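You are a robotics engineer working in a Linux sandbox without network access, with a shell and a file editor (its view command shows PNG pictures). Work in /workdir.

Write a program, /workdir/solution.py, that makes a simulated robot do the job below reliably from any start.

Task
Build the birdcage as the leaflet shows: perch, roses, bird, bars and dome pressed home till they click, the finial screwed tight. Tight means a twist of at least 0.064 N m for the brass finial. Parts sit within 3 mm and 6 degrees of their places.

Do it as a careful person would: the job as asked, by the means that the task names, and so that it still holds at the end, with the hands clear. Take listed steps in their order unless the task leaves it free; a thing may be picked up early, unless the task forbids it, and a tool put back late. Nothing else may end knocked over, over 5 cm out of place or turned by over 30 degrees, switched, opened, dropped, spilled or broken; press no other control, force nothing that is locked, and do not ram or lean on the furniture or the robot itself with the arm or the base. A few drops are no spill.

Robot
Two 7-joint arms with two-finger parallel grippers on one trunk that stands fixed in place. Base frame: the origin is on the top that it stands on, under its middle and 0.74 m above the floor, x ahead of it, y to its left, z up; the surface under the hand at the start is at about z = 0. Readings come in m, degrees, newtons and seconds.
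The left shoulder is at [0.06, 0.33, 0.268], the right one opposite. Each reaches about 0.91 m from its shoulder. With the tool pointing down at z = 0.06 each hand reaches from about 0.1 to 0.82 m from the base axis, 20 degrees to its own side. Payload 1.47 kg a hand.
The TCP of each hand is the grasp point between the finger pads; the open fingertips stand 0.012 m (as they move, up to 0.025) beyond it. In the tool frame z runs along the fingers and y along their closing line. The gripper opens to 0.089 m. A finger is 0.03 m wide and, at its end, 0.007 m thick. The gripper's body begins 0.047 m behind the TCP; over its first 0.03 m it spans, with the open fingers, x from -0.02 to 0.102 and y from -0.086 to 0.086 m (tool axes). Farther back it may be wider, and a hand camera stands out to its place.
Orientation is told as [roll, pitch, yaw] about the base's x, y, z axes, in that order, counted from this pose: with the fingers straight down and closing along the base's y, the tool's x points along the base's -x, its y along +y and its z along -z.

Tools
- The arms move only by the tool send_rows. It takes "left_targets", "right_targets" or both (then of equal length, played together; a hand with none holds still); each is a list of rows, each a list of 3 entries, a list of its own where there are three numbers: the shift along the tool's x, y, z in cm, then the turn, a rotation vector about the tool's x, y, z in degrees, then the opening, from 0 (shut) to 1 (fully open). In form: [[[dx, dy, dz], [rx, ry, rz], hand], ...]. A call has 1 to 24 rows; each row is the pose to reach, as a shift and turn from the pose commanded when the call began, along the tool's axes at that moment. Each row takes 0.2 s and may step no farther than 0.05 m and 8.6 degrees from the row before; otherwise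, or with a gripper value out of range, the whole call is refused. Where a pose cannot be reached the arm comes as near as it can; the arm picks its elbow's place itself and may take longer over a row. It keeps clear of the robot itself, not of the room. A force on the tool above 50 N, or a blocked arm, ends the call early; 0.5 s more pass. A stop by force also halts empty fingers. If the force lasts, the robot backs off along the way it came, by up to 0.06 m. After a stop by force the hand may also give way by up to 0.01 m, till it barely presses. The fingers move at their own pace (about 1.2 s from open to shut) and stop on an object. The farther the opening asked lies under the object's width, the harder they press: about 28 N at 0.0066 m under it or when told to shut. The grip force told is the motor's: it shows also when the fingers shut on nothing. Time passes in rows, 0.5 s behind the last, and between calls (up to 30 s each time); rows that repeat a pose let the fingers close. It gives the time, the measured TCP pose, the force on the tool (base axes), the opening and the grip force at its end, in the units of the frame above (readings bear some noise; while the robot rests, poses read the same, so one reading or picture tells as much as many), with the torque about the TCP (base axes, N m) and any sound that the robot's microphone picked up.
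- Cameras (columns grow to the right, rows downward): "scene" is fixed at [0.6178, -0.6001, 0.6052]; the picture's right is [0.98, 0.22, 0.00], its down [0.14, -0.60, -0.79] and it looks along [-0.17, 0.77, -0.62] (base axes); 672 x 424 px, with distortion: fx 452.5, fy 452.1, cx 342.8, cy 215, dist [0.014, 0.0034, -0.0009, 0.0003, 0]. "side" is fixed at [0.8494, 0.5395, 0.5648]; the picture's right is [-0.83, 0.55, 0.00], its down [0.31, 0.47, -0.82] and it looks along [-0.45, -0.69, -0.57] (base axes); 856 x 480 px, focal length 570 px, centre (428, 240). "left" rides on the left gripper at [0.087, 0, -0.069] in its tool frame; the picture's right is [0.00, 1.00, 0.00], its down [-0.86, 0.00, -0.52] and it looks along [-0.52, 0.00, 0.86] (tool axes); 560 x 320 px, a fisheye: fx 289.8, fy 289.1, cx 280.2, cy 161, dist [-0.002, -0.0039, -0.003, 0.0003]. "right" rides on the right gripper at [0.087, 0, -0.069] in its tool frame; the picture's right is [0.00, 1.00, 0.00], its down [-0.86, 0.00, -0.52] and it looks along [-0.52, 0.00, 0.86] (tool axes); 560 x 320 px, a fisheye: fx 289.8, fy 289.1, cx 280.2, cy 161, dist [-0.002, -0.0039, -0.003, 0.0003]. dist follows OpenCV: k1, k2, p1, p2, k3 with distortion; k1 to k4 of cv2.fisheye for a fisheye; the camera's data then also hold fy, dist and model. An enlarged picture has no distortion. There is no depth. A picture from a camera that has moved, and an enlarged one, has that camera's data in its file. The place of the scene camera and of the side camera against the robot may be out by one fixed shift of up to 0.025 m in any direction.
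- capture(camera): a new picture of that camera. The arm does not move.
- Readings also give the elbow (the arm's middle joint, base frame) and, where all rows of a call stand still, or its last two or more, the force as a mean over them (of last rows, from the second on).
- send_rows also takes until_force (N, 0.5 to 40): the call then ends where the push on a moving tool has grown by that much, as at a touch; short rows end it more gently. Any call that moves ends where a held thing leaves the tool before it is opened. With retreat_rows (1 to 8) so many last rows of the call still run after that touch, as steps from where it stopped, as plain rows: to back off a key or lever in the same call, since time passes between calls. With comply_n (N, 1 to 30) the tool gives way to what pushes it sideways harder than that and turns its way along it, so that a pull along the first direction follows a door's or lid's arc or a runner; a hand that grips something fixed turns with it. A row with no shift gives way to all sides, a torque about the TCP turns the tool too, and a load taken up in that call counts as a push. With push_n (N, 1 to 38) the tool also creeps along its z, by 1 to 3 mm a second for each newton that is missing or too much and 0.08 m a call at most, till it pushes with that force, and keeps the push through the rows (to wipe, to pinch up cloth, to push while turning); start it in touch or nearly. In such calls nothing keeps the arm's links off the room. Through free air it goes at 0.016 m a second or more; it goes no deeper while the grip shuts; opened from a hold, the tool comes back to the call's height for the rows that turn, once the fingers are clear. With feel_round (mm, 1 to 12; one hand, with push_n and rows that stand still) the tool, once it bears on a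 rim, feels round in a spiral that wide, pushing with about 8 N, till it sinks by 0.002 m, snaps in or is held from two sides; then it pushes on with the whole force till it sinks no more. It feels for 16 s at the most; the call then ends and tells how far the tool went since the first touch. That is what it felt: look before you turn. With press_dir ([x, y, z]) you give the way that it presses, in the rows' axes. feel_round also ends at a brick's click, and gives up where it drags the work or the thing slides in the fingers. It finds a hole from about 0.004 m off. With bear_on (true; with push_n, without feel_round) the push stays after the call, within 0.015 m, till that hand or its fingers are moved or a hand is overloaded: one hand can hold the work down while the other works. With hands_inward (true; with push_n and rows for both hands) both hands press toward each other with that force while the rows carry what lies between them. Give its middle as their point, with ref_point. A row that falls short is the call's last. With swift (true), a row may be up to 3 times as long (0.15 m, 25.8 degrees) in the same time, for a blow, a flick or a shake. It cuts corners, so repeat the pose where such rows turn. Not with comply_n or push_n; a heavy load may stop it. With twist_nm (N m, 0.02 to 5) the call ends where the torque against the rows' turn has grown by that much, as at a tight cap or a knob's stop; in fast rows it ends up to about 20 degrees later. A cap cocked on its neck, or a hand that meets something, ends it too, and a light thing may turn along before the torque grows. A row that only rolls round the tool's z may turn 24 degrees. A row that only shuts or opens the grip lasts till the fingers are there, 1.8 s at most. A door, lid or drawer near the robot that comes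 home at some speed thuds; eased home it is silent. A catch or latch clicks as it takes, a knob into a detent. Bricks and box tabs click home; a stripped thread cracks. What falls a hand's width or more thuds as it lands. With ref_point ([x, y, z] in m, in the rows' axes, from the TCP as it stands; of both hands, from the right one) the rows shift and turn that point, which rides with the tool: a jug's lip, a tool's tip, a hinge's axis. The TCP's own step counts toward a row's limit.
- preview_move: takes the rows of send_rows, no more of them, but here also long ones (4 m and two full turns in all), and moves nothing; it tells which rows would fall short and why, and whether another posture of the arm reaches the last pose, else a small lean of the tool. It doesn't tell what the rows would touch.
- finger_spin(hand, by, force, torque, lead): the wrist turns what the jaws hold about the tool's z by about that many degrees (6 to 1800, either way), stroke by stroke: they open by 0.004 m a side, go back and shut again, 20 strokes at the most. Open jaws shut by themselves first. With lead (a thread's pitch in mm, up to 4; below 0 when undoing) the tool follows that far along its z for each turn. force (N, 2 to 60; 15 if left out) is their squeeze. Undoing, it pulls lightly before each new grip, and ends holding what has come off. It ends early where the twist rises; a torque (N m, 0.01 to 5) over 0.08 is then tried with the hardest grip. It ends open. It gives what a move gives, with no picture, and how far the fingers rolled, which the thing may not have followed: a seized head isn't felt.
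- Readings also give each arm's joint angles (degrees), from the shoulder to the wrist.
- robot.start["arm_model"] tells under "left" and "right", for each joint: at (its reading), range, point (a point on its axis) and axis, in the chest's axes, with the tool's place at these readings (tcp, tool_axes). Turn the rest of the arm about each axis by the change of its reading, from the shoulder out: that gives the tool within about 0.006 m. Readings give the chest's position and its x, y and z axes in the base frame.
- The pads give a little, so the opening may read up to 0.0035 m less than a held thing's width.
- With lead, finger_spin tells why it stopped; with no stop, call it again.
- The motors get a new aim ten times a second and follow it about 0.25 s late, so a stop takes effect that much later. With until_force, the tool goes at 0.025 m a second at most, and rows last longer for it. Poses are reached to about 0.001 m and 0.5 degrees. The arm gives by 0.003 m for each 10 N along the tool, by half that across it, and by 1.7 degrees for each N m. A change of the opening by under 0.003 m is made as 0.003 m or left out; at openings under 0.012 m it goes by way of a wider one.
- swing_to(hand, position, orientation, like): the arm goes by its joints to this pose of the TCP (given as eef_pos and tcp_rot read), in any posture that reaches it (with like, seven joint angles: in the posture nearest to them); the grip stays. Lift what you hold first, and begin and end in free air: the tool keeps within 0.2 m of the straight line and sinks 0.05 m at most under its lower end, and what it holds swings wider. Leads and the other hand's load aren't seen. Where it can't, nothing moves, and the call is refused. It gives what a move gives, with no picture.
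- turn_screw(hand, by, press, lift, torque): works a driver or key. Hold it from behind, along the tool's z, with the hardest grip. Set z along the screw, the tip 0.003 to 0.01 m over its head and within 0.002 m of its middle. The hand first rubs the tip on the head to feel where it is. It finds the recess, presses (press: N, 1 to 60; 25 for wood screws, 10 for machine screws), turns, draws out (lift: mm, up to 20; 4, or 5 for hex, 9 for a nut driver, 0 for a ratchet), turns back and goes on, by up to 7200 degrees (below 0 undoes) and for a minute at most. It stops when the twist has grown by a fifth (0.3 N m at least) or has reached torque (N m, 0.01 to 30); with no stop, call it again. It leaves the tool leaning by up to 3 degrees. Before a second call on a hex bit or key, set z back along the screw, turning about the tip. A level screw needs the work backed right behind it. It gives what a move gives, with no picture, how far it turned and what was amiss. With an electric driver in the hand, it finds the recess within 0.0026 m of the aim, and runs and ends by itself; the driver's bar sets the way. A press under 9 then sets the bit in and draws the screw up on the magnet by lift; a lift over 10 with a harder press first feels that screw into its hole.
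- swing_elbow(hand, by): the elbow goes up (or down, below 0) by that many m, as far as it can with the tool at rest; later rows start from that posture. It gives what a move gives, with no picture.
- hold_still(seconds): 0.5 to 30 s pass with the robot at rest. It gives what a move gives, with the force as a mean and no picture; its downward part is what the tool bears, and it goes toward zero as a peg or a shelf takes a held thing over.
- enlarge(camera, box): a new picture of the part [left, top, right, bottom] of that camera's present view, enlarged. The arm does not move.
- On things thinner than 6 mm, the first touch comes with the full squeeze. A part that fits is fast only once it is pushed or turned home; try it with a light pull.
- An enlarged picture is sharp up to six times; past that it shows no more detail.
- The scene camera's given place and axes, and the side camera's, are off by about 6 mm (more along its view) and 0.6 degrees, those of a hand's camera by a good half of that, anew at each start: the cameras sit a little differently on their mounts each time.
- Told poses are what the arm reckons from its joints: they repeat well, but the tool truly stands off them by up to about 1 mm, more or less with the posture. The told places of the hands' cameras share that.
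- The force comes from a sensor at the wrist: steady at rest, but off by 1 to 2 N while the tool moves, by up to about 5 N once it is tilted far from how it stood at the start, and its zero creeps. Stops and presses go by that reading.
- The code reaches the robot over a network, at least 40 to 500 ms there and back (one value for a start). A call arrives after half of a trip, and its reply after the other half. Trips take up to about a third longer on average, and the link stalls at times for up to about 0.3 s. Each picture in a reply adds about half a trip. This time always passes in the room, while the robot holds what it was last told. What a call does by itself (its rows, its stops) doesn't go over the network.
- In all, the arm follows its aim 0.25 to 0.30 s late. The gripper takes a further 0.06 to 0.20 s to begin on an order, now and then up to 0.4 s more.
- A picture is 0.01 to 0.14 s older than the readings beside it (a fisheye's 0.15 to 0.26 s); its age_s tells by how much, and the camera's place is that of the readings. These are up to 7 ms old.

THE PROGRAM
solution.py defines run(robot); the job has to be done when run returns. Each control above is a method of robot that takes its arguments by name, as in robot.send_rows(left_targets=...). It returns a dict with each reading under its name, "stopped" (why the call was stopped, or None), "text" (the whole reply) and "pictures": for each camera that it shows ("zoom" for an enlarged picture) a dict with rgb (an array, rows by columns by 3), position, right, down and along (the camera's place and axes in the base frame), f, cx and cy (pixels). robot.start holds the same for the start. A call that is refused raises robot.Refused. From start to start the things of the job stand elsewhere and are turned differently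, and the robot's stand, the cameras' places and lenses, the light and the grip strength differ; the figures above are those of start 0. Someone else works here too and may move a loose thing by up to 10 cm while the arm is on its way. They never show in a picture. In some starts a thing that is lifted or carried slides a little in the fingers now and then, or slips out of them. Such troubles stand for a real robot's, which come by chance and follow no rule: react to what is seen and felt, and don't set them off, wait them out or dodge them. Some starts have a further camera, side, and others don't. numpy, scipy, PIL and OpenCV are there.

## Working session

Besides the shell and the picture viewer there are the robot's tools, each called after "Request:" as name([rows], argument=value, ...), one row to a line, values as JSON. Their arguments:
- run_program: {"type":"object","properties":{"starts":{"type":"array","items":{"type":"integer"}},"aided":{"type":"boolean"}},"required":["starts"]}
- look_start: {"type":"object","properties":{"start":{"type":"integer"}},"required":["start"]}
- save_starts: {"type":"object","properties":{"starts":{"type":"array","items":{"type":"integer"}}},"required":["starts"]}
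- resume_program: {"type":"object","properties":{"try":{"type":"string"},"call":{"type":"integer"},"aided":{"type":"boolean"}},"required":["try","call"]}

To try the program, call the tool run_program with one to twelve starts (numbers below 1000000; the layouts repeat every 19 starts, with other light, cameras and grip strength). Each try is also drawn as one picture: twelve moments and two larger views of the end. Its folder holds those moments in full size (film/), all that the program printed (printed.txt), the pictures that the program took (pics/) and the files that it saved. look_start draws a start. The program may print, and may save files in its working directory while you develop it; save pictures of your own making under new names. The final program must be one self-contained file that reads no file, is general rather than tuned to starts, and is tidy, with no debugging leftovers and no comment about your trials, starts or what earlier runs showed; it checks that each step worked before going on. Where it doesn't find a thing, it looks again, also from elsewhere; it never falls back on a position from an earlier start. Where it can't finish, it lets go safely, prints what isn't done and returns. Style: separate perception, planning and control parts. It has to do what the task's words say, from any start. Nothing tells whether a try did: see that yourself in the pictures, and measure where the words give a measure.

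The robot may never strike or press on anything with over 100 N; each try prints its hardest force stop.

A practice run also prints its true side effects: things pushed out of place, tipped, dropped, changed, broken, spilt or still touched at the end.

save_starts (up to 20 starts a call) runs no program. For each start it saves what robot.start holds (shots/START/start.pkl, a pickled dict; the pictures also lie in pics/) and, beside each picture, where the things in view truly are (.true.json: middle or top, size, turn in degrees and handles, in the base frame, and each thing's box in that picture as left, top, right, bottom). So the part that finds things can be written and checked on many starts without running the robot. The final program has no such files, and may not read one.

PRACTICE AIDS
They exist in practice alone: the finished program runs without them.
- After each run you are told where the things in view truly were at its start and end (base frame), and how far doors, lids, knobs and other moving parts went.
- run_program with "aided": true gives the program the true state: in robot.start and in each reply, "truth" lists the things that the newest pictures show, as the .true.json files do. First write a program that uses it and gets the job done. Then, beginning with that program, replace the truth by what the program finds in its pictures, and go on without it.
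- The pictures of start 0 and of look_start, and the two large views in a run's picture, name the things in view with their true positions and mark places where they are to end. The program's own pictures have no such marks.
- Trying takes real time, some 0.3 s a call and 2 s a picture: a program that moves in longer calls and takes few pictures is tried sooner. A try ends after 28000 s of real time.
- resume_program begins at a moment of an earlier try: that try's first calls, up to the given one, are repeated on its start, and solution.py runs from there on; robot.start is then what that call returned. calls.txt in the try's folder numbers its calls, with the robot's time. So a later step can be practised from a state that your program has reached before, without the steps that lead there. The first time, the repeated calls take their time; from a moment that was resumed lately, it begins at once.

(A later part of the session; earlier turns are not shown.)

```bash
cd /workdir && cat src/e_planning.py src/f_control.py
```

```text
# ======================================================================================================
# Planning, part 1: the arms, the room they have, and the ways to hold each part
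# ======================================================================================================

NO_WAY = float('inf')
GOOD_ENOUGH = 0.25        # a search doesn't go on for a saving as small as this
STAND_OFF = 45 * MM       # a hand comes in straight along its fingers from this far
EASY_POSTURES = np.radians([(50, 0, -25, 100, 0, 75, 0), (80, 0, -55, 100, 0, 75, 0), (20, 0, 5, 100, 0, 75, 0)])
LINK_RADIUS = 0.05
REARMOST = -0.13          # the x behind which no link goes: the robot stands with its back to a wall


class Arm:
    """The kinematics of one arm; side is 1 for the left one and -1 for the right one."""

    def __init__(self, model, chest, side):
        self.side = side
        self.zero = np.radians(model['at'])
        self.low, self.high = np.radians(model['range']).T + np.radians([[6], [-6]])
        self.points, self.axes = carry(chest, model['point']), np.array(model['axis']) @ chest[:3, :3].T
        self.tool = chest @ pose(axes(model['tool_axes'][2], np.array(model['tool_axes'][0])), model['tcp'])
        self.shoulder = self.points[1]
        self.roll_sense = np.sign(self.axes[6] @ self.tool[:3, 2])

    def forward(self, joints):
        """The tool's pose, and a point on each joint's axis and that axis."""
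        rotation, shift, points, directions = np.eye(3), ORIGIN, np.zeros((7, 3)), np.zeros((7, 3))
        for index, turned in enumerate(joints - self.zero):
            points[index], directions[index] = rotation @ self.points[index] + shift, rotation @ self.axes[index]
            rotation = rotation @ cv2.Rodrigues(self.axes[index] * turned)[0]
            shift = points[index] - rotation @ self.points[index]
        return pose(rotation, shift) @ self.tool, points, directions

    def solve(self, tool, joints, wrap=False):
        """Joint angles near the given ones that reach this pose, or None; with wrap the wrist may roll right round."""
        for _ in range(40):
            reached, points, directions = self.forward(joints)
            error = twist_to(reached, tool) * (1, 1, 1, 0.3, 0.3, 0.3)
            size = np.linalg.norm(error)
            if size < 0.3 * MM:
                return joints if self.low[6] <= joints[6] <= self.high[6] else None
            slopes = np.vstack([np.cross(directions, reached[:3, 3] - points).T, 0.3 * directions.T])
            joints = joints + slopes.T @ np.linalg.solve(slopes @ slopes.T + 1e-4 * np.eye(6), error * min(1, 0.15 / size))
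            roll = (joints[6] + np.pi) % (2 * np.pi) - np.pi if wrap else joints[6]
            joints = np.r_[np.clip(joints, self.low, self.high)[:6], roll]
        return None

    def rolled_towards(self, tool, joints):
        """These joint angles, with the last one set to bring the tool's x axis nearest to that of the pose."""
        wanted = self.forward(joints)[0][:3, :3].T @ tool[:3, 0]
        return np.r_[joints[:6], joints[6] + self.roll_sense * np.radians(bearing(wanted))]

    def balls(self, joints):
        """The centres of balls that together make up the arm's links."""
        tool, points, directions = self.forward(joints)
        shoulder, wrist = points[1] - self.side * 0.085 * directions[1], points[5] + self.side * 0.045 * directions[5]
        corners = [shoulder, points[3], wrist, points[5], backed(tool, 0.2)[:3, 3]]
        return np.vstack([np.linspace(a, b, count) for a, b, count in zip(corners, corners[1:], (6, 6, 2, 3))])

    def strain(self, joints):
        room = np.minimum(joints - self.low, self.high - joints)
        return 0.3 * np.sum((joints - EASY_POSTURES[0]) ** 2 * (1, 1, 1, 1, 1, 1, 0.1)) + np.sum(np.maximum(0.3 - room, 0)) * 5


def box_gap(opening, points, most=0.03):
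    """The least distance, up to most, between the gripper and points that are told in the tool's frame."""
    points = np.column_stack([points[:, 0], np.abs(points[:, 1]), points[:, 2]])
    for low, high in np.delete(gripper_boxes(opening), np.s_[4:8], axis=0):
        near = points[(points[:, 2] > low[2] - most) & (points[:, 2] < high[2] + most) & (points[:, 1] < high[1] + most)]
        outside = np.maximum(np.maximum(low - near, near - high), 0)
        most = min(most, np.sqrt(np.einsum('ij,ij->i', outside, outside).min(initial=1)))
    return most


def crowding(gap, wanted=12 * MM):
    """The cost of passing this near to something."""
    return max(wanted / gap - 1, 0) if gap > wanted / 16 else NO_WAY


class Room:
    """What a hand has to keep clear of: the surfaces, the leaflet, the things and further points."""

    def __init__(self, scene, besides=(), further=()):
        self.scene = scene
        foot, low, high = scene.leaflet
        leaflet = block((0, low, 0), (0, high, LEAFLET_HEIGHT), 6 * MM)
        leaflet[:, 0] = foot - leaflet[:, 2] / LEAFLET_SLOPE
        clouds = [thing.cloud for thing in scene.things(*besides)]
        self.cloud = thinned(np.vstack([leaflet, *clouds, *further]), 2.5 * MM)
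        self.tree = cKDTree(self.cloud)

    def height(self, points):
        """How far the lowest of these points is above the table or the board."""
        return np.min(points[:, 2] - self.scene.surface(points[:, :2]))

    def floor_gap(self, tool, opening):
        return self.height(carry(tool, np.vstack(gripper_solids(opening))))

    def gripper_gap(self, tool, opening):
        local = carry(inverse(tool), self.cloud)
        return box_gap(opening, local[(local[:, 2] < 0.06) & (np.abs(local[:, 1]) < 0.12) & (np.abs(local[:, 0]) < 0.15)])

    def squeeze(self, tool, *openings):
        """The cost of the tightness in which a gripper comes in to a pose and works there with these openings."""
        if min(self.floor_gap(tool, opening) for opening in openings) < 1.2 * MM:
            return NO_WAY
        cost = crowding(self.gripper_gap(tool, max(openings)))
        for distance in (0.02, STAND_OFF) if cost < NO_WAY else ():
            cost = max(cost, crowding(self.gripper_gap(backed(tool, distance), max(openings))))
        return cost

    def gap(self, points, most=0.1):
        return min(self.tree.query(points, distance_upper_bound=most)[0].min(), most)

    def links_gap(self, arm, joints):
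        balls = arm.balls(joints)
        return min(self.gap(balls), self.height(balls), balls[:, 0].min() - REARMOST) - LINK_RADIUS

    def sight_cost(self, point, camera):
        """The cost of the things that stand in the way of looking at a point."""
        way = np.linspace(point, camera, 40)
        return 3 * max(0.0, 1 - self.gap(way[way[:, 2] > point[2] + 0.018]) / 0.012)


@dataclass(frozen=True, eq=False)
class Grasp:
    tool: np.ndarray      # the tool's pose in the frame of the part
    width: float
    cost: float
    fits: bool            # whether the part can be fitted when it is held so


def pinches(point, approach, closing, width, overlaps, offsets=(0,), cost=0.0, fits=False):
    """Grasps with the fingertips so many mm past a point and the fingers' middle so many mm beside it.

    The first overlap and the first offset are the best ones. The camera may be on either side.
    """
    approach = unit(approach)
    across = unit(np.cross(closing, approach))
    for (i, overlap), (j, offset), side in itertools.product(enumerate(overlaps), enumerate(offsets), (1, -1)):
        centre = (np.array(point) + overlap * approach + offset * across) * MM - fingertips(width * MM) * approach
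        yield Grasp(pose(axes(approach, side * across), centre), width * MM, cost + 0.5 * i + 0.4 * j, fits)


def leaning(point, width, overlaps, offsets, leans, cost=0.0):
    """Grasps across a part's z axis from its +x side, leaning by these angles towards its top."""
    return [grasp for lean in leans
            for grasp in pinches(point, turn(Y, -lean) @ -X, Y, width, overlaps, offsets, cost + abs(lean) / 40)]


def rolled(grasps, angles):
    return [replace(grasp, tool=pose(turn(Z, angle)) @ grasp.tool) for grasp in grasps for angle in angles]


TAIL = turn(Y, -32)
GRASPS = {
    perch: [*pinches((0, 0, 37), -Z, Y, 14, (14,), (0, 6), fits=True),
            *leaning((0, 0, 1.4), 18, (6, 3.5), (-6, 0, -11), (0, 20, -20)),
            *leaning((0, 0, -5), 8, (6, 4), (-12,), (0,), cost=2), *leaning((0, 0, 37), 14, (5, 3), (-11, -5, 3, 11), (0,), cost=3)],
    rose: [*pinches((0, 0, 8), -Z, Y, 31.7, (3.5,), (0, 4, 7, 10), fits=True),
           *(grasp for lean, offsets in ((8, (0, 5, -5, 9)), (16, (5, 9)))
             for grasp in pinches((0, 0, 8), turn(Y, lean) @ -Z, Y, 31.7, (3.5,), offsets, lean / 8, True)),
           *pinches((0, 0, -6), Z, Y, 3.8, (4,), cost=1), *leaning((0, 0, -6), 3.8, (4,), (-12.5,), (0,), cost=2)],
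    bird: [*pinches((3, 0, 14.5), -Z, Y, 22, (5.5,), (0, -6, 6), fits=True),
           *rolled(leaning((0, 0, -5), 3.8, (7, 4), (-12.3,), (0,)), range(0, 360, 15)),
           *(grasp for side in (1, -1) for lean in (0, 20, -20) for grasp in pinches(
               (20, 0, 20) + 6 * TAIL[:, 0], TAIL @ turn(Z, lean) @ (side * Y), side * TAIL[:, 2], 4, (5,), (-12.5,), 3))],
    bar: [*pinches((0, 0, 96), -Z, Y, 12, (10,), fits=True),
          *leaning((0, 0, 48), 6, (3.5,), (0, -12, 12, -22), (0,))],
    ring: [*pinches((50.6, 0, 4.5), -Z, X, 19.8, (3.5,), fits=True)],
    dome: [*pinches((0, 0, 56), -Z, Y, 22, (5,), (0, 6), fits=True)],
    finial: [*pinches((0, 0, 7.5), -Z, Y, 24, (3.5,), fits=True),
             *leaning((0, 0, 7.5), 24, (4,), (0, 8, -8), range(-75, 76, 15))],
}


# ======================================================================================================
# Planning, part 2: choosing hands, grasps, places and routes
# ======================================================================================================

@dataclass
class Pick:
    hand: 'Hand'
    grasp: Grasp
    tool: np.ndarray
    opening: float        # of the fingers while they come in


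def cheapest(options, *further):
    """The least cost among (cost, option) pairs and its option, or None. Further costs are added as they are needed."""
    queue = [(cost, index, 0, option) for index, (cost, option) in enumerate(options) if cost < NO_WAY]
    heapq.heapify(queue)
    while queue:
        cost, index, done, option = heapq.heappop(queue)
        if done == len(further):
            return cost + done * GOOD_ENOUGH, option
        cost += further[done](option) - GOOD_ENOUGH
        if cost < NO_WAY:
            heapq.heappush(queue, (cost, index, done + 1, option))
    return NO_WAY, None


def tilt_cost(tool):
    return (angle_between(tool[:3, 2], -Z) / 30) ** 2


def camera_aimed(hand, point, distance, along, fingers):
    """The tool pose at which a hand's camera looks along a direction at a point, with the fingers to one side."""
    down = axes(along, fingers)[:, 0]
    return pose(axes(along, np.cross(down, along)), point - distance * unit(along)) @ inverse(hand.eye)


@functools.lru_cache(maxsize=None)
def meeting_spots(side):
    """Costs and poses for a handover: z points from the giver to the taker, x halfway between their fingers."""
    return [(5 * height + (abs(yaw) + abs(lean)) / 60, pose(turn(Z, yaw) @ turn(Y, lean) @ axes(-side * Y, -Z), (0.46, 0, height)))
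            for height, yaw, lean in itertools.product((0.1, 0.17, 0.28), (0, 30, -30), (0, -25))]


class Planner:
    def __init__(self, scene, hands):
        self.scene, self.hands = scene, hands

    def other(self, hand):
        return self.hands[self.hands[0] is hand]

    def room_for(self, hand, besides=()):
        """The room that a hand has, with the other one where it now is."""
        other = self.other(hand)
        links = other.arm.balls(other.joints)[6:, None] + ellipsoid(ORIGIN, LINK_RADIUS, count=60)
        further = [links.reshape(-1, 3), carry(other.pose, np.vstack(gripper_solids(other.opening)))]
        if other.load:
            further.append(carry(other.pose, other.load.cloud))
        return Room(self.scene, besides, further)

    def posture(self, hand, tool, room):
        """The cost of reaching a pose and the joint angles for it."""
        best = NO_WAY, None
        for easy in EASY_POSTURES:
            joints = hand.arm.solve(tool, hand.arm.rolled_towards(tool, easy), wrap=True)
            if joints is not None:
                cramp = crowding(room.links_gap(hand.arm, joints), 15 * MM)
                best = min(best, (hand.arm.strain(joints) + cramp, joints), key=lambda pair: pair[0])
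                if cramp == 0:
                    break
        return best

    def stance(self, hand, tool, room, watched=None):
        """The cost of the posture in which a hand comes in to a pose, with a point in sight."""
        strain, joints = self.posture(hand, backed(tool, STAND_OFF), room)
        if joints is None or hand.arm.solve(tool, joints) is None:
            return NO_WAY
        return strain + (0 if watched is None else room.sight_cost(watched, (backed(tool, STAND_OFF) @ hand.eye)[:3, 3]))

    def viewpoint(self, hand, thing, unlike=None):
        """A pose from which a hand's camera sees a thing well, from another side than from the pose unlike."""
        room, point = Room(self.scene, [thing]), thing.middle
        options = [(2 * rise + (0 if unlike is None else 3 * max(0, heading(yaw) @ -unlike[:3, 0] - 0.2)),
                    fingers_down((*point[:2], thing.cloud[:, 2].max() + rise), yaw))
                   for rise in (0.11, 0.16, 0.23) for yaw in range(0, 360, 30)]
        return cheapest(options, lambda tool: room.sight_cost(point, (tool @ hand.eye)[:3, 3]),
                        lambda tool: crowding(room.gripper_gap(tool, hand.opening), 0.03),
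                        lambda tool: self.posture(hand, tool, room)[0])[1]

    def seating(self, hand, kind, grip, goal, width):
        """The cost of fitting a part that has the pose grip in a hand, and the tool's pose for it."""
        room, tools = Room(self.scene, [plinth]), [place @ inverse(grip) for place in kind.alike(goal)]
        clearance = carry(tools[0], np.vstack(gripper_solids(width)))[:, 2].min() - PLINTH_TOP
        return cheapest([(tilt_cost(tool) + crowding(clearance - MM, 2 * MM), tool) for tool in tools],
                        lambda tool: room.squeeze(tool, width + 6 * MM), lambda tool: self.stance(hand, tool, room, goal[:3, 3]))

    def picking(self, thing, sequel):
        """The least cost of picking a thing up and going on from there, and the Pick for it."""
        room, options = Room(self.scene, [thing]), []
        for place, grasp in itertools.product(thing.kind.alike(thing.place), GRASPS[thing.kind]):
            tool = place @ grasp.tool
            if tool[2, 2] < -0.3:
                cost = grasp.cost + tilt_cost(tool) + 8 * tool[2, 1] ** 2 + (0 if grasp.fits else 12)
                options += [(cost + extra + max(0, -8 * hand.arm.side * tool[1, 3]),
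< truncated lines 282-338 >
...3)]
        free = room.tree.query(np.insert(spots, 2, 0.03, axis=1))[0] + 0.1 * spots[:, 0]
        for _ in range(count):
            spot = spots[np.argmax(free)]
            free[np.linalg.norm(spots - spot, axis=1) < 0.08] = 0
            yield np.r_[spot, BOARD_HEIGHT]

    def setting_down(self, hand, kind, grip, opening, besides=()):
        """The cost of setting a part down in a free spot, as nearly upright as may be, and its pose there."""
        room, options = Room(self.scene, besides), []
        for spot, (up, lift) in itertools.product(self.free_spots(room), kind.rests):
            rest = resting(kind, up, 0)
            for place in kind.alike(rest) if lift == 0 else ():
                for yaw in range(0, 360, 30) if (place @ inverse(grip))[2, 2] < -0.3 and abs(up[2]) < 1 else (0,):
                    there = pose(turn(Z, yaw), spot) @ place
                    options.append((angle_between(up, Z) / 5 + tilt_cost(there @ inverse(grip)), there))
        return cheapest(options, lambda place: room.squeeze(place @ inverse(grip), opening, opening + 8 * MM),
                        lambda place: self.stance(hand, place @ inverse(grip), room))

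    def gauging(self, hand):
        """Three poses in which a hand shows the foot of its load to the other one's camera, and that hand's pose."""
        room, watcher, side = Room(self.scene), self.other(hand), hand.arm.side
        foot = carry(hand.load.place, -hand.load.kind.peg / 2 * Z)
        options = []
        for x, y, height, yaw in itertools.product((0.47, 0.52, 0.42), (0, 0.08, -0.08), (0.09, 0.15, 0.24, 0.3), (0, 20, -20)):
            point, lean = np.array([x, y, height]), turn(Z, yaw) @ turn(X, -25 * side)
            shown = [pose(lean @ turn(Z, side * roll) @ FINGERS_DOWN, point) @ pose(position=-foot[2] * Z) for roll in (40, 140, 240)]
            options.append((4 * height + 3 * abs(y) + abs(yaw) / 60,
                            (point, shown, camera_aimed(watcher, point, 0.2, lean @ (side * Y), Z))))

        def view_cost(option):
            point, along = option[0], (option[2] @ watcher.eye)[:3, 2]
            behind = np.linspace(point - 0.2 * along, point + along * (point[2] - BOARD_HEIGHT) / -along[2], 50)
            return min(crowding(room.gap(behind), 0.025), 2) + crowding(room.gap(point[None]), 0.04)

        def poses(option):
            return [(watcher, option[2])] + [(hand, tool) for tool in option[1]]

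        return cheapest(options, view_cost,
                        lambda option: sum(crowding(room.gripper_gap(tool, who.opening), 0.025) for who, tool in poses(option)),
                        lambda option: sum(self.posture(who, tool, room)[0] for who, tool in poses(option)) / 2)[1]

    def gap_at(self, hand, tool, room):
        """The least gap round a hand and its load at a pose."""
        gaps = [room.gripper_gap(tool, hand.opening), room.floor_gap(tool, hand.opening)]
        if hand.load:
            cloud = carry(tool, hand.load.cloud)
            gaps += [room.gap(cloud, 0.03), room.height(cloud)]
        return min(gaps)

    def passable(self, hand, start, end, room):
        """Whether the arm, the gripper and the load keep clear of everything on a swing between two postures.

        The tool may go as even turns of the joints take it, in a straight line, or anywhere between the two.
        """
        count = int(np.abs((end - start) * (3, 3, 3, 3, 2, 2, 1)).max() / 0.1) + 2
        first, last = (hand.arm.forward(joints)[0][:3, 3] for joints in (start, end))
        for joints, straight in zip(np.linspace(start, end, count), np.linspace(first, last, count)):
            tool = hand.arm.forward(joints)[0]
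            aside = straight - tool[:3, 3]
            shifts = np.linspace(ORIGIN, aside, int(np.linalg.norm(aside) / 0.02 + 1.8))
            margin = 15 * MM + 0.1 * min(np.linalg.norm(straight - first), np.linalg.norm(straight - last), 0.1)
            if room.links_gap(hand.arm, joints) < MM or any(self.gap_at(hand, shifted(tool, shift), room) < margin
                                                            for shift in shifts):
                return False
        return True

    def lifts(self, hand, tool, room):
        """The heights above a pose to and from which a hand can go straight."""
        least = min(self.gap_at(hand, tool, room), 8 * MM) - MM
        free = itertools.takewhile(lambda lift: self.gap_at(hand, shifted(tool, lift * Z), room) > least,
                                   np.arange(17) * 15 * MM)
        return list(free)[::3]

    def routes(self, hand, tool):
        """Ways to a pose, shortest first: a pose straight above the hand, one above the aim, and a posture for that."""
        room, here = self.room_for(hand), hand.aim
        starts = {rise: hand.arm.solve(shifted(here, rise * Z), hand.joints) for rise in self.lifts(hand, here, room)}
        ends = {drop: self.posture(hand, shifted(tool, drop * Z), room)[1] for drop in self.lifts(hand, tool, room)}
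        for rise, drop in sorted(itertools.product(starts, ends), key=sum):
            start, end = starts[rise], ends[drop]
            if start is not None and end is not None and self.passable(hand, start, end, room):
                yield shifted(here, rise * Z), shifted(tool, drop * Z), end


# ======================================================================================================
# Control: moving, feeling and looking with one hand
# ======================================================================================================

NOMINAL_EYE = pose(axes((-0.517, 0, 0.856), Y), (0.087, 0, -0.068))


class Mishap(Exception):
    """A step didn't work out."""


class Loss(Mishap):
    """A part has left the fingers."""


class BadGrip(Mishap):
    """A part is of no use the way it sits in the fingers."""


class Link:
    """The robot, its latest readings and what it has heard."""

    def __init__(self, robot):
        self.robot, self.readings, self.clicked = robot, robot.start, False

    def call(self, name, **arguments):
        try:
            reply = getattr(self.robot, name)(**arguments)
        except self.robot.Refused as refusal:
            raise Mishap(f'{name} was refused: {refusal}') from refusal
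        if 'left_eef_pos' in reply:
            self.readings = reply
        self.clicked |= any(line.startswith('heard') and ('snap' in line or 'click' in line)
                            for line in reply['text'].splitlines())
        return reply


class Hand:
    def __init__(self, link, name):
        self.link, self.name = link, name
        start = link.robot.start
        chest = pose(np.array(start['chest axes']).T, start['chest position'])
        self.arm = Arm(start['arm_model'][name], chest, 1 if name == 'left' else -1)
        self.aim = self.pose          # the pose last commanded, which the rows count from
        self.asked = self.opening     # the opening last commanded
        self.eye = NOMINAL_EYE        # the camera's pose in the tool's frame
        self.calibrated = False
        self.lens = self.cast = None
        self.load = None              # the thing in the fingers, with its place told in the tool's frame
        self.held_by = None           # the grasp that holds it
        self.idle_force, self.idle_torque = np.zeros(3), 0.0

    def reading(self, name):
        return self.link.readings[f'{self.name}_{name}']

    @property
    def pose(self):
        turned = Rotation.from_euler('xyz', self.reading('tcp_rot'), degrees=True).as_matrix()
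        return pose(turned @ FINGERS_DOWN, self.reading('eef_pos'))

    @property
    def joints(self):
        return np.radians(self.reading('joint angles'))

    @property
    def opening(self):
        return round(max(self.reading('grip_width'), 0), 3)

    @property
    def push(self):
        """The force on the tool beyond that in free air."""
        return self.reading('ft_force') - self.idle_force

    def holds(self):
        return self.reading('grip_width') > self.asked + 1.2 * MM

    def check_load(self):
        if self.load and not self.holds():
            lost, self.load = self.load, None
            raise Loss(f'the {lost.kind.name} slipped out of the fingers')

    def send(self, poses, **options):
        rows = []
        for target in poses:
            twist = twist_to(np.eye(4), inverse(self.aim) @ target)
            rows.append([(100 * twist[:3]).tolist(), np.degrees(twist[3:]).tolist(), min(float(self.asked / FULL_OPENING), 1)])
        return self.link.call('send_rows', **{f'{self.name}_targets': rows}, **options)

    def move(self, target, step=0.025, rest=0, **stop):
        """Goes straight to a pose. With a stop (until_force or twist_nm) it tells whether that ended the move."""
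        twist = twist_to(self.aim, target)
        if np.abs(twist).max() < 1e-6 and not rest:
            return False
        count = int(max(np.linalg.norm(twist[:3]) / step, np.degrees(np.linalg.norm(twist[3:])) / 6)) + 1
        poses = [between(self.aim, target, (index + 1) / count) for index in range(count)] + [target] * rest
        for first in range(0, len(poses), 24):
            rows = poses[first:first + 24]
            stopped = self.send(rows, **stop)['stopped']
            if stopped:
                way = rows[-1][:3, 3] - self.aim[:3, 3]
                share = (self.pose[:3, 3] - self.aim[:3, 3]) @ way / (way @ way + 1e-12)
                self.aim = between(self.aim, rows[-1], share) if 'until_force' in stop else self.pose
                self.check_load()
                if not stop:
                    raise Mishap(f'the {self.name} hand was stopped: {stopped}')
                return True
            self.aim = rows[-1]
        self.check_load()
        return False

    def shift(self, shift, **options):
        return self.move(shifted(self.aim, shift), **options)

    def swing(self, tool, joints):
        """Goes to a pose by the joints, and tells whether the robot took the order."""
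        if np.abs(twist_to(self.aim, tool)).max() < 1e-6:
            return True
        angles = Rotation.from_matrix(tool[:3, :3] @ FINGERS_DOWN).as_euler('xyz', degrees=True)
        try:
            stopped = self.link.call('swing_to', hand=self.name, position=tool[:3, 3].tolist(),
                                     orientation=angles.tolist(), like=np.degrees(joints).tolist())['stopped']
        except Mishap as refusal:
            note('refused', refusal)
            return False
        self.aim = self.pose if stopped else tool
        self.check_load()
        if stopped:
            raise Mishap(f'the {self.name} arm was stopped: {stopped}')
        return True

    def tare(self):
        self.idle_force, self.idle_torque = np.array(self.reading('ft_force')), self.reading('ft_torque')[2]

    def grip(self, opening):
        self.asked = float(np.clip(opening, 0, FULL_OPENING))
        self.send([self.aim])

    def grasp(self, kind, grasp, tool):
        """Makes a grasp that was planned with the tool at this pose; a light one on a rose's paper petals."""
        opening = self.asked
        for asked in np.arange(29, 19, -3.1) * MM if kind is rose and grasp.fits else (0,):
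            self.grip(asked)
            note('grasp', asked, self.reading('grip_width'), self.reading('gripper_force'), self.push)
            if self.reading('gripper_force') > 6:
                break
        if not self.holds() or abs(self.opening - grasp.width) > 3.5 * MM:
            self.grip(opening)
            raise Mishap(f'the fingers did not close on the {kind.name}')
        planned = inverse(self.pose) @ tool
        centred = shifted(planned, -carry(planned, fingertips(grasp.width) * Z)[1] * Y)
        self.load, self.held_by = Thing(kind, centred @ inverse(grasp.tool)), grasp

    def let_go(self, slack=5 * MM):
        self.load = None
        self.grip(self.opening + 2 * slack)

    def press(self, most_force, lowest):
        """Pushes straight down, step by step, till a click, a force or a height."""
        line = self.pose
        inward = unit((self.arm.shoulder - line[:3, 3]) * (1, 1, 0))
        for _ in range(45):
            if self.link.clicked or self.push[2] > most_force or self.pose[2, 3] < lowest:
                break
            # Under load the arm yields away from its shoulder; each step makes up for that.
            step = 0.6 * twist_to(self.pose, line)
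            step[:3] += 0.15 * MM * self.push + 0.5 * MM * inward * (self.push[2] > 2)
            step[2] = -MM
            self.move(twisted(self.aim, step, self.aim[:3, 3]), rest=1)
            note('press', self.push, twist_to(line, self.pose) * np.r_[[1000] * 3, [57.3] * 3])
        self.relax()

    def relax(self):
        self.move(self.pose, step=2 * MM)

    def roll(self, angle, axis, **stop):
        """Turns the tool clockwise, seen from above, about an upright axis. Tells whether a stop ended that."""
        count = int(abs(angle) / 100) + 1
        return any(self.move(twisted(self.aim, np.r_[ORIGIN, -np.radians(angle / count) * Z], axis), **stop) for _ in range(count))

    def tighten(self, axis, torque):
        """Turns in small steps, and tells whether two of them running met this torque."""
        met = 0
        for _ in range(30):
            self.roll(2.5, axis)
            met = met + 1 if self.reading('ft_torque')[2] - self.idle_torque > torque else 0
            note('tighten', str(self.reading('ft_torque')), self.push, self.pose[:3, 3])
            if met == 2:
                break
        return met == 2

    def view(self, reply):
        data = next(iter(reply['pictures'].values()))
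        if self.cast is None:
            self.cast = board_hue(data['rgb'], USUAL_BOARD_HUE)
        picture = Picture(data, board_hue(data['rgb'], self.cast))
        view = View(picture, self.pose @ self.eye, np.zeros(picture.size[::-1], np.uint8))
        return view.behind(gripper_solids(self.opening)[:8], self.pose, (0.5 if self.calibrated else 6) * MM)

    def look(self):
        """The whole picture of this hand's camera, taken once the arms are at rest."""
        self.link.call('hold_still', seconds=0.5)
        view = self.view(self.link.call('capture', camera=self.name))
        self.lens = view.picture
        return view

    def enlarge(self, centre, half):
        half = np.clip(half, self.lens.size[0] / 12, self.lens.size[1] / 2 - 1)
        centre = np.clip(centre, half, self.lens.size - half)
        return self.view(self.link.call('enlarge', camera=self.name, box=np.r_[centre - half, centre + half].tolist()))

    def look_at(self, point, size):
        """An enlarged picture of what lies round a point, taken once the arms are at rest."""
        self.link.call('hold_still', seconds=0.5)
        local = carry(inverse(self.pose @ self.eye), point)
        return self.enlarge(self.lens.project(local[None])[0], self.lens.focal[0] * size / 2 / np.linalg.norm(local))
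```

```bash
cd /workdir && cat src/g_job.py
```

```text
# ======================================================================================================
# The job
# ======================================================================================================

STEPS = [(kind, pose(turn(Z, 90 if kind is bird else 0), np.array(seat) * MM)) for kind, seats in (
    (perch, [ORIGIN]), (rose, ROSE_HOLES), (bird, [41 * Z]), (bar, BAR_HOLES), (ring, [100 * Z]), (dome, [109 * Z]),
    (finial, [171 * Z])) for seat in seats]
PECKS = [ORIGIN] * 2 + [radius * MM * heading(angle) for radius in (0.6, 1.3) for angle in (0, 180, 60, 240, 120, 300)]
ATTEMPTS = 5
TOUCH = 3.0               # N
HOVER = 25 * MM
STROKE = 270              # degrees of the wrist's roll for one grip on the finial
PITCH = 1 * MM
TIGHT = 0.12              # N m; well above the 0.064 asked for, as the torque reads up to 0.02 off


class Builder:
    def __init__(self, robot):
        self.link = Link(robot)
        self.hands = [Hand(self.link, name) for name in ('left', 'right')]
        self.scene = Scene()
        self.plan = Planner(self.scene, self.hands)

    def holder(self):
        return next((hand for hand in self.hands if hand.load), None)

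    # Getting about

    def travel(self, hand, tool):
        if tool is None:
            raise Mishap(f'the {hand.name} hand has no room')
        for above, beyond, joints in itertools.islice(self.plan.routes(hand, tool), 4):
            note('route', hand.name, above[:3, 3], beyond[:3, 3], tool[:3, 3], np.degrees(joints).round())
            hand.move(above)
            if hand.swing(beyond, joints):
                hand.move(tool)
                return
        raise Mishap(f'the {hand.name} hand has no way to its aim')

    def park(self, hand):
        side = hand.arm.side
        rest = fingers_down((0.42, self.scene.board[0][1, 3] + 0.42 * side, 0.3), 120 * side)
        if np.linalg.norm(hand.pose[:3, 3] - rest[:3, 3]) > 0.03:
            self.travel(hand, rest)

    def work_with(self, hand, tool):
        self.park(self.plan.other(hand))
        self.travel(hand, tool)

    # Looking

    def scan(self):
        """For each hand, wide and enlarged views of its half of the table from straight above."""
        views = {hand: [] for hand in self.hands}
        for hand, y in itertools.product(self.hands, (0.4, 0.22, 0.07)):
            if not hand.load and hand.asked < FULL_OPENING:
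                hand.grip(FULL_OPENING)
            self.work_with(hand, camera_aimed(hand, np.array([0.43, hand.arm.side * y, 0]), 0.37, -Z, hand.arm.side * Y))
            views[hand].append(hand.look())
            views[hand] += [hand.enlarge(hand.lens.size * (column, 0.45), hand.lens.size[0] / 6) for column in (0.37, 0.63)]
        return views

    def calibrate(self, hand):
        """Finds how a hand's camera sits on it, from three views of the plinth between which only the wrist rolls."""
        centre, views = np.r_[self.scene.plinth.place[:2, 3], PLINTH_TOP], []
        self.work_with(hand, fingers_down(centre + 0.22 * Z, 40 * hand.arm.side))
        hand.shift(-0.078 * Z)
        for yaw in (40, 140, 240):
            self.travel(hand, fingers_down(centre + 0.142 * Z, yaw * hand.arm.side))
            views.append(hand.look_at(centre, 0.14))
        hand.shift(0.078 * Z)
        result = fit(HOLES, pose(axes(Z, self.scene.plinth.place[:3, 0]), centre), views,
                     spread((5, 5, 0.05), (0.2, 0.2, 3)), 12 * MM, camera_leeway=spread(4, 0.5))
        views = [replace(view, camera=view.camera @ result.camera_error) for view in views]
        self.scene.plinth.place = self.scene.cage_turned(result.place, views, 45)
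        note('calibrate', hand.name, result.score, result.place[:3, 3], twist_to(np.eye(4), result.camera_error) / spread(1, 1),
             views=views, shape=HOLES, place=self.scene.plinth.place)
        if result.score < 0.7:
            raise Mishap('the plinth is not where it was seen')
        hand.eye, hand.calibrated = hand.eye @ result.camera_error, True
        return result.camera_error

    def survey(self):
        views = self.scan()
        everything = sum(views.values(), [])
        self.scene.read_fixtures(everything)
        if not self.scene.read_plinth(everything):
            raise Mishap('the plinth is not to be seen')
        for hand in reversed(self.hands):
            if not hand.calibrated:
                error = self.calibrate(hand)
                for view in views[hand]:
                    view.camera = view.camera @ error
        self.scene.read_fixtures(everything)
        placed = [thing.kind for thing in self.scene.built + [hand.load for hand in self.hands if hand.load]]
        self.scene.read_things(everything, {kind: kind.count - placed.count(kind) for kind, _ in STEPS})
        self.scene.known = True
        note('survey', scene=self.scene, views=everything)

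    def inspect(self, hand, thing, views):
        """Adds the hand's view of a loose thing to the views, and sets the thing's place by them."""
        views.append(hand.look_at(thing.middle, 2 * thing.kind.shape.radius + 0.035))
        self.scene.known = self.scene.refit(thing, views) if len(views) > 1 else self.scene.find_again(thing, views[0])
        note('inspect', thing.kind.name, self.scene.known, thing.score, thing.middle, thing.place[:3, 2],
             views=views, shape=thing.kind.shape, place=thing.place)
        if not self.scene.known:
            raise Mishap(f'the {thing.kind.name} is not where it was seen')

    def gauge(self, hand):
        """Measures how the load sits in the fingers, from three sides with the other hand's camera."""
        load, watcher, views = hand.load, self.plan.other(hand), []
        if load.kind in (ring, dome):
            views = [hand.look_at(carry(hand.pose, load.middle), 0.15).relative_to(hand.pose)]
            result = fit(load.kind.shape, load.place, views, spread(3, 4), 6 * MM)
        else:
            self.park(watcher)
            watcher.grip(FULL_OPENING)
            point, shown, watching = self.plan.gauging(hand)
            self.work_with(hand, shown[0])
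            self.travel(watcher, watching)
            for tool in shown:
                self.travel(hand, tool)
                view = watcher.look_at(carry(hand.pose, load.middle), 2 * load.kind.shape.radius + 0.02)
                views.append(view.behind(gripper_solids(hand.opening), hand.pose).relative_to(hand.pose))
            result = fit_held(load, views)
        note('gauge', load.kind.name, result.score, twist_to(load.place, result.place) / spread(1, 1),
             twist_to(np.eye(4), result.camera_error) / spread(1, 1),
             views=views, shape=load.kind.shape, place=result.place, error=result.camera_error)
        if result.score < 0.4:
            raise BadGrip(f'the {load.kind.name} is not to be made out in the fingers')
        load.place = result.place

    def sight(self, hand, tool):
        """Looks at the cage from two sides above a pose of the tool, and tells that pose anew by what it sees."""
        before, views, load, host = self.scene.plinth.place, [], hand.load, HOSTS[hand.load.kind]
        for post in self.plan.sighting(hand, shifted(tool, (load.kind.peg + HOVER) * Z)):
            self.work_with(hand, post)
            view = hand.look_at(carry(before, host.middle), 0.15)
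            views.append(view.behind(load.kind.shape.solids, hand.pose @ load.place))
        self.scene.known = self.scene.refit_cage(views, host)
        if not self.scene.known:
            raise Mishap('the cage is not where it was seen')
        return self.scene.plinth.place @ inverse(before) @ tool

    # Taking parts

    def reach(self, hand, tool):
        """Comes in along the fingers, stopping at a touch."""
        hand.move(backed(tool, (tool[:3, 3] - hand.aim[:3, 3]) @ tool[:3, 2]))
        if hand.move(backed(tool, 6 * MM), step=4 * MM, until_force=5) or hand.move(tool, step=1.5 * MM, until_force=4):
            short = (tool[:3, 3] - hand.pose[:3, 3]) @ tool[:3, 2]
            note('reach touched', short / MM, hand.push)
            if short > 2.5 * MM:
                raise Mishap(f'the {hand.name} hand met something on its way in')
            hand.move(backed(tool, short + MM))

    def pick_up(self, kind, goal):
        sequel = self.plan.sequel(kind, goal)
        thing, pick = self.plan.choosing(kind, sequel)
        if thing is None:
            self.scene.known = False
            raise Mishap(f'no {kind.name} is to be seen')
        hand, views = pick.hand if pick else self.hands[int(thing.middle[1] < 0)], []
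        hand.grip(FULL_OPENING)
        for _ in range(1 if pick and kind is not rose else 2):
            self.work_with(hand, self.plan.viewpoint(hand, thing, unlike=pick.tool if pick and not views else hand.pose))
            self.inspect(hand, thing, views)
        for _ in range(3):
            pick, planned = self.plan.picking(thing, sequel)[1], thing.place
            if pick is None:
                break
            hand = pick.hand
            note('pick', hand.name, GRASPS[kind].index(pick.grasp), pick.grasp.fits, pick.tool[:3, 3], pick.tool[:3, 2], pick.opening)
            hand.grip(pick.opening)
            self.work_with(hand, backed(pick.tool, STAND_OFF))
            self.inspect(hand, thing, views)
            tool = thing.place @ inverse(planned) @ pick.tool
            if self.plan.still_good(pick, tool, thing):
                self.reach(hand, tool)
                hand.grasp(kind, pick.grasp, tool)
                self.scene.loose.remove(thing)
                hand.move(backed(hand.aim, STAND_OFF), step=0.01)
                return hand
        thing.score = 0
        raise Mishap(f'there is no room to take the {kind.name}')

    def hand_over(self, giver, tool, pick):
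        taker, kind = pick.hand, giver.load.kind
        taker.grip(pick.opening)
        self.work_with(giver, tool)
        self.travel(taker, backed(pick.tool, STAND_OFF))
        planned, views = giver.pose @ giver.load.place, []
        for hand, other in ((giver, taker), (taker, giver)):
            view = hand.look_at(carry(planned, kind.shape.middle), 2 * kind.shape.radius + 0.025)
            views.append(view.behind(gripper_solids(other.opening), other.pose))
        result = fit(kind.shape, planned, views, spread(3, 8), 8 * MM)
        note('handover', result.score, twist_to(planned, result.place) / spread(1, 1), views=views, shape=kind.shape,
             place=result.place)
        if result.score < 0.3:
            raise BadGrip(f'the {kind.name} is not to be made out in the fingers')
        tool = result.place @ inverse(planned) @ pick.tool
        self.reach(taker, tool)
        taker.grasp(kind, pick.grasp, tool)
        giver.let_go()
        giver.move(backed(giver.aim, STAND_OFF + 0.02), step=0.01)
        return taker

    def set_down(self, hand, place):
        thing, tool = Thing(hand.load.kind, place), place @ inverse(hand.load.place)
        self.work_with(hand, shifted(tool, 0.03 * Z))
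        hand.move(shifted(tool, -3 * MM * Z), step=1.5 * MM, until_force=TOUCH)
        hand.let_go(4 * MM)
        self.scene.loose.append(thing)
        hand.move(backed(hand.aim, STAND_OFF), step=0.01)

    def take(self, kind, goal):
        """Tells the hand that ends up holding a part of this kind in a way in which it can be fitted."""
        for _ in range(4):
            hand = self.holder() or self.pick_up(kind, goal)
            if not hand.held_by.fits:
                _, meeting = self.plan.handover(hand, kind, hand.load.place, hand.opening)
                hand = self.hand_over(hand, *meeting) if meeting else hand
            if hand.held_by.fits:
                return hand
            _, place = self.plan.setting_down(hand, kind, hand.load.place, hand.opening)
            if place is None:
                break
            self.set_down(hand, place)
        raise Mishap(f'the {kind.name} cannot be turned upright')

    # Fitting parts

    def enter(self, hand, tool):
        """Lowers the load half way into its seat, trying the spots round about if it lands on the rim."""
        peg = hand.load.kind.peg
        foot = carry(hand.load.place, -peg * Z)
        for peck in PECKS:
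            hand.move(shifted(tool, peck + (peg + 3 * MM) * Z), step=8 * MM, rest=1)
            hand.tare()
            hand.move(shifted(tool, peck + (peg - 6.5 * MM) * Z), step=MM, until_force=7)
            depth = peg + tool[2, 3] - hand.pose[2, 3]
            note('peck', peck / MM, depth / MM, hand.push, (carry(hand.pose, foot) - carry(tool, foot)) / MM)
            if depth > hand.load.kind.entry:
                return
            hand.shift(4 * MM * Z)
        hand.shift(HOVER * Z)
        raise Mishap(f'the {hand.load.kind.name} did not find its seat')

    def snap(self, hand, tool):
        """Presses the load home; the ring just comes to lie on the bars."""
        kind, self.link.clicked = hand.load.kind, False
        self.enter(hand, tool)
        hand.press(8 if kind is ring else 30, tool[2, 3] - 5 * MM)
        note('pressed', self.link.clicked, (hand.pose[:3, 3] - tool[:3, 3]) / MM)
        if not (hand.pose[2, 3] < tool[2, 3] + 2.5 * MM if kind is ring else self.link.clicked):
            hand.move(shifted(tool, (kind.peg + HOVER) * Z), step=3 * MM)
            raise BadGrip(f'the {kind.name} did not go home')

    def screw(self, hand, tool):
        """Screws the finial down stroke by stroke and tightens it, bearing on it so that the cage doesn't turn along."""
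        axis, grasp = carry(tool, hand.load.place[:3, 3]), hand.held_by
        hand.move(shifted(tool, (finial.peg + HOVER) * Z))
        hand.roll(-STROKE / 2 - hand.arm.roll_sense * np.degrees(hand.joints[6]), axis)
        self.enter(hand, shifted(hand.aim, -(finial.peg + HOVER) * Z))
        start, seated = pose(hand.aim[:3, :3], hand.pose[:3, 3]), False
        axis = carry(start, hand.load.place[:3, 3])
        for stroke in range(1, 13):
            hand.move(shifted(start, (hand.pose[2, 3] - start[2, 3] - 5 * MM) * Z), step=2 * MM)
            if seated and hand.tighten(axis, TIGHT):
                hand.relax()
                return
            seated = hand.roll(STROKE - turned_from(start, hand.aim), axis, twist_nm=0.07)
            note('stroke', stroke, seated, hand.push, (hand.pose[:3, 3] - tool[:3, 3]) / MM, np.degrees(hand.joints[6]))
            hand.relax()
            hand.let_go(4 * MM)
            hand.roll(-turned_from(start, hand.aim), axis)
            height = max(start[2, 3] - stroke * STROKE / 360 * PITCH, tool[2, 3]) + MM
            hand.move(shifted(start, (height - start[2, 3]) * Z))
            hand.tare()
            hand.grasp(finial, grasp, hand.aim)
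        hand.let_go()
        raise Mishap('the finial did not get tight')

    def fit_part(self, kind, seat):
        hand = self.take(kind, self.scene.plinth.place @ seat)
        self.gauge(hand)
        _, tool = self.plan.seating(hand, kind, hand.load.place, self.scene.plinth.place @ seat, hand.opening)
        if tool is None:
            raise BadGrip(f'there is no room to fit the {kind.name}')
        tool = self.sight(hand, tool)
        note('ready', builder=self)
        (self.screw if kind is finial else self.snap)(hand, tool)
        hand.let_go(3 * MM)
        self.scene.built.append(Thing(kind, seat))
        hand.move(backed(hand.aim, STAND_OFF), step=0.01)

    # The job as a whole

    def draw_back(self):
        for hand in self.hands:
            if self.plan.gap_at(hand, hand.pose, self.plan.room_for(hand)) < 0.02:
                hand.aim = hand.pose
                hand.move(backed(hand.pose, STAND_OFF), step=5 * MM, until_force=8)

    def put_down(self, hand):
        """Lowers the load over a free spot, whichever way it sits in the fingers, and lets go of it there."""
        self.scene.known = False
        spot = next(self.plan.free_spots(Room(self.scene)))
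        self.work_with(hand, fingers_down(spot + 0.25 * Z, 130 * hand.arm.side))
        hand.move(shifted(hand.aim, spot + (fingertips(hand.opening) + 3 * MM) * Z - hand.aim[:3, 3]), step=4 * MM, until_force=TOUCH)
        hand.let_go()
        hand.shift(0.12 * Z, step=0.01)

    def attempt(self, action, *arguments):
        """Tells whether an action worked, and prints what went wrong if it didn't."""
        try:
            action(*arguments)
        except Mishap as mishap:
            print(f'{mishap}.'.capitalize())
            self.scene.known &= not isinstance(mishap, Loss)
            if action != self.draw_back:
                self.attempt(self.draw_back)
            if isinstance(mishap, BadGrip):
                self.attempt(self.put_down, self.holder())
            return False
        return True

    def next_step(self):
        note('step', len(self.scene.built), builder=self)
        if not self.scene.known:
            self.survey()
            note('step', len(self.scene.built), 'surveyed', builder=self)
        self.fit_part(*STEPS[len(self.scene.built)])

    def build(self):
        failures = 0
        while len(self.scene.built) < len(STEPS) and failures < ATTEMPTS:
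            failures = 0 if self.attempt(self.next_step) else failures + 1
        if self.holder():
            self.attempt(self.put_down, self.holder())
        for hand in self.hands:
            self.attempt(self.park, hand)
        left = [kind.name for kind, _ in STEPS[len(self.scene.built):]]
        print(f'Not fitted: {", ".join(left)}.' if left else 'The birdcage is built.')


def run(robot):
    Builder(robot).build()
```

```bash
cd /workdir && sed -n 205,300p src/e_planning.py; cat build.py; cat dev/off.py; cat dev/ed.py; ls dev runs | head -120; free -m
```

```text
def tilt_cost(tool):
    return (angle_between(tool[:3, 2], -Z) / 30) ** 2


def camera_aimed(hand, point, distance, along, fingers):
    """The tool pose at which a hand's camera looks along a direction at a point, with the fingers to one side."""
    down = axes(along, fingers)[:, 0]
    return pose(axes(along, np.cross(down, along)), point - distance * unit(along)) @ inverse(hand.eye)


@functools.lru_cache(maxsize=None)
def meeting_spots(side):
    """Costs and poses for a handover: z points from the giver to the taker, x halfway between their fingers."""
    return [(5 * height + (abs(yaw) + abs(lean)) / 60, pose(turn(Z, yaw) @ turn(Y, lean) @ axes(-side * Y, -Z), (0.46, 0, height)))
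            for height, yaw, lean in itertools.product((0.1, 0.17, 0.28), (0, 30, -30), (0, -25))]


class Planner:
    def __init__(self, scene, hands):
        self.scene, self.hands = scene, hands

    def other(self, hand):
        return self.hands[self.hands[0] is hand]

    def room_for(self, hand, besides=()):
        """The room that a hand has, with the other one where it now is."""
        other = self.other(hand)
        links = other.arm.balls(other.joints)[6:, None] + ellipsoid(ORIGIN, LINK_RADIUS, count=60)
        further = [links.reshape(-1, 3), carry(other.pose, np.vstack(gripper_solids(other.opening)))]
        if other.load:
            further.append(carry(other.pose, other.load.cloud))
        return Room(self.scene, besides, further)

    def posture(self, hand, tool, room):
        """The cost of reaching a pose and the joint angles for it."""
        best = NO_WAY, None
        for easy in EASY_POSTURES:
            joints = hand.arm.solve(tool, hand.arm.rolled_towards(tool, easy), wrap=True)
            if joints is not None:
                cramp = crowding(room.links_gap(hand.arm, joints), 15 * MM)
                best = min(best, (hand.arm.strain(joints) + cramp, joints), key=lambda pair: pair[0])
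                if cramp == 0:
                    break
        return best

    def stance(self, hand, tool, room, watched=None):
        """The cost of the posture in which a hand comes in to a pose, with a point in sight."""
        strain, joints = self.posture(hand, backed(tool, STAND_OFF), room)
        if joints is None or hand.arm.solve(tool, joints) is None:
            return NO_WAY
        return strain + (0 if watched is None else room.sight_cost(watched, (backed(tool, STAND_OFF) @ hand.eye)[:3, 3]))

    def viewpoint(self, hand, thing, unlike=None):
        """A pose from which a hand's camera sees a thing well, from another side than from the pose unlike."""
        room, point = Room(self.scene, [thing]), thing.middle
        options = [(2 * rise + (0 if unlike is None else 3 * max(0, heading(yaw) @ -unlike[:3, 0] - 0.2)),
                    fingers_down((*point[:2], thing.cloud[:, 2].max() + rise), yaw))
                   for rise in (0.11, 0.16, 0.23) for yaw in range(0, 360, 30)]
        return cheapest(options, lambda tool: room.sight_cost(point, (tool @ hand.eye)[:3, 3]),
                        lambda tool: crowding(room.gripper_gap(tool, hand.opening), 0.03),
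                        lambda tool: self.posture(hand, tool, room)[0])[1]

    def seating(self, hand, kind, grip, goal, width):
        """The cost of fitting a part that has the pose grip in a hand, and the tool's pose for it."""
        room, tools = Room(self.scene, [plinth]), [place @ inverse(grip) for place in kind.alike(goal)]
        clearance = carry(tools[0], np.vstack(gripper_solids(width)))[:, 2].min() - PLINTH_TOP
        return cheapest([(tilt_cost(tool) + crowding(clearance - MM, 2 * MM), tool) for tool in tools],
                        lambda tool: room.squeeze(tool, width + 6 * MM), lambda tool: self.stance(hand, tool, room, goal[:3, 3]))

    def picking(self, thing, sequel):
        """The least cost of picking a thing up and going on from there, and the Pick for it."""
        room, options = Room(self.scene, [thing]), []
        for place, grasp in itertools.product(thing.kind.alike(thing.place), GRASPS[thing.kind]):
            tool = place @ grasp.tool
            if tool[2, 2] < -0.3:
                cost = grasp.cost + tilt_cost(tool) + 8 * tool[2, 1] ** 2 + (0 if grasp.fits else 12)
                options += [(cost + extra + max(0, -8 * hand.arm.side * tool[1, 3]),
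                             Pick(hand, grasp, tool, round(grasp.width + 2 * slack * MM, 4)))
                            for hand in self.hands for slack, extra in ((6, 0), (4, 0.5), (2.5, 1.5))]
        return cheapest(options, lambda pick: room.squeeze(pick.tool, pick.grasp.width, pick.opening),
                        lambda pick: self.stance(pick.hand, pick.tool, room, thing.middle),
                        lambda pick: sequel(pick.hand, pick.grasp))

    def sequel(self, kind, goal):
        """A function that tells the cost of getting a part to its goal once a hand holds it by a grasp."""
        @functools.lru_cache(maxsize=None)
        def cost_of(hand, grasp):
            grip = inverse(grasp.tool)
            if grasp.fits:
                return self.seating(hand, kind, grip, goal, grasp.width)[0]
            cost = self.handover(hand, kind, grip, grasp.width)[0] / 3
            return cost if cost < NO_WAY else 20 + self.setting_down(hand, kind, grip, grasp.width)[0]

        return cost_of

    def choosing(self, kind, sequel):
"""build.py final | dev [stop=N] [resume=path] [exp=file]"""
import sys,glob,ast,base64
src=''.join(open(f).read() for f in sorted(glob.glob('/workdir/src/*.py')))
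opt=dict(a.split('=') for a in sys.argv[2:])
if sys.argv[1]=='final':
    drop=set()
    for n in ast.walk(ast.parse(src)):
        if isinstance(n,ast.Expr) and isinstance(n.value,ast.Call) and getattr(n.value.func,'id','')=='note': drop|=set(range(n.lineno,n.end_lineno+1))
    src=''.join(l for i,l in enumerate(src.splitlines(True),1) if i not in drop)
else:
    res=base64.b64encode(open(opt['resume'],'rb').read()).decode() if 'resume' in opt else None
    src+=f"\n\nSTOP_AT={opt.get('stop',99)}\nRESUME={res!r}\n"+open('/workdir/dev/wrap.py').read()
    if 'exp' in opt: src+='\n'+open(opt['exp']).read()
compile(src,'solution.py','exec')
open('/workdir/solution.py','w').write(src)
print(len(src.splitlines()),'lines')
"""offline: rebuild a Builder from a state or note dump"""
exec(open("/workdir/dev/lib.py").read())
STOP_AT=99; RESUME=None; _p=print
exec(open('/workdir/dev/wrap.py').read()); print=_p
class Fake:
    Refused=Exception
    def __init__(s,start): s.start=start
def builder(st):
    if isinstance(st,str): st=pickle.load(open(st if st[0]=='/' else '/workdir/runs/'+st,'rb'))
    st=st.get('state',st); b=Builder(Fake(st['start'])); from_state(b,st); return b
def load(run,n):
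    d=pickle.load(open(f'/workdir/runs/{run}/n{n:03d}.pkl','rb')); vs=[]
    for v in d['views']:
        rgb=cv2.imread(f"/workdir/runs/{run}/p{v['index']:03d}.png")[:,:,::-1].copy()
        vs.append(View(Picture(dict(v['data'],rgb=rgb),board_hue(rgb,v['cast'])),v['camera'],np.unpackbits(v['hidden'])[:v['shape'][0]*v['shape'][1]].reshape(v['shape'])))
    d['views']=vs; d['b']=builder(d['state']); return d
import glob
def sub(key, old, new, count=1):
    path=glob.glob(f'/workdir/src/{key}_*.py')[0] if len(key)==1 else key
    s=open(path).read()
    assert old in s, (path, old)
    open(path,'w').write(s.replace(old,new,count))
def cut(key, start, end, new):
    """replace from start (inclusive) to end (exclusive; None = end of file)"""
    path=glob.glob(f'/workdir/src/{key}_*.py')[0] if len(key)==1 else key
    s=open(path).read()
    i=s.index(start); j=s.index(end,i+1) if end else len(s)
    open(path,'w').write(s[:i]+new+s[j:])
dev:
collect.py
collect2.py
e1.py
e2.py
ed.py
eyes.pkl
lib.py
off.py
refine.py
t1.py
t10.py
t11.py
t12.py
t13.py
t14.py
t15.py
t16.py
t17.py
t18.py
t19.py
t2.py
t20.py
t21.py
t22.py
t23.py
t24.py
t25.py
t3.py
t4.py
t5.py
t6.py
t7.py
t8.py
t9.py
wrap.py

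runs:
002_start0
003_start4
004_start13
005_start13
006_start18
007_start12
007_start18
007_start7
008_start10
009_start18
010_start18
011_start1
011_start11
011_start13
011_start16
011_start25
011_start3
011_start5
011_start9
012_start0
012_start18
012_start4
013_start18
014_start18
015_start18
016_start18
017_start18
018_start18
018_start4
019_start18
020_start18
021_start18
022_start18
023_start0
023_start10
023_start18
023_start2
023_start7
024_start0
024_start10
024_start16
024_start2
024_start5
024_start7
025_start7
026_start7
027_start19
027_start20
027_start22
027_start25
027_start27
027_start28
027_start30
027_start31
027_start32
027_start33
027_start34
027_start36
               total        used        free      shared  buff/cache   available
Mem:            3984         348        3321          13         543        3636
Swap:              0           0           0
```

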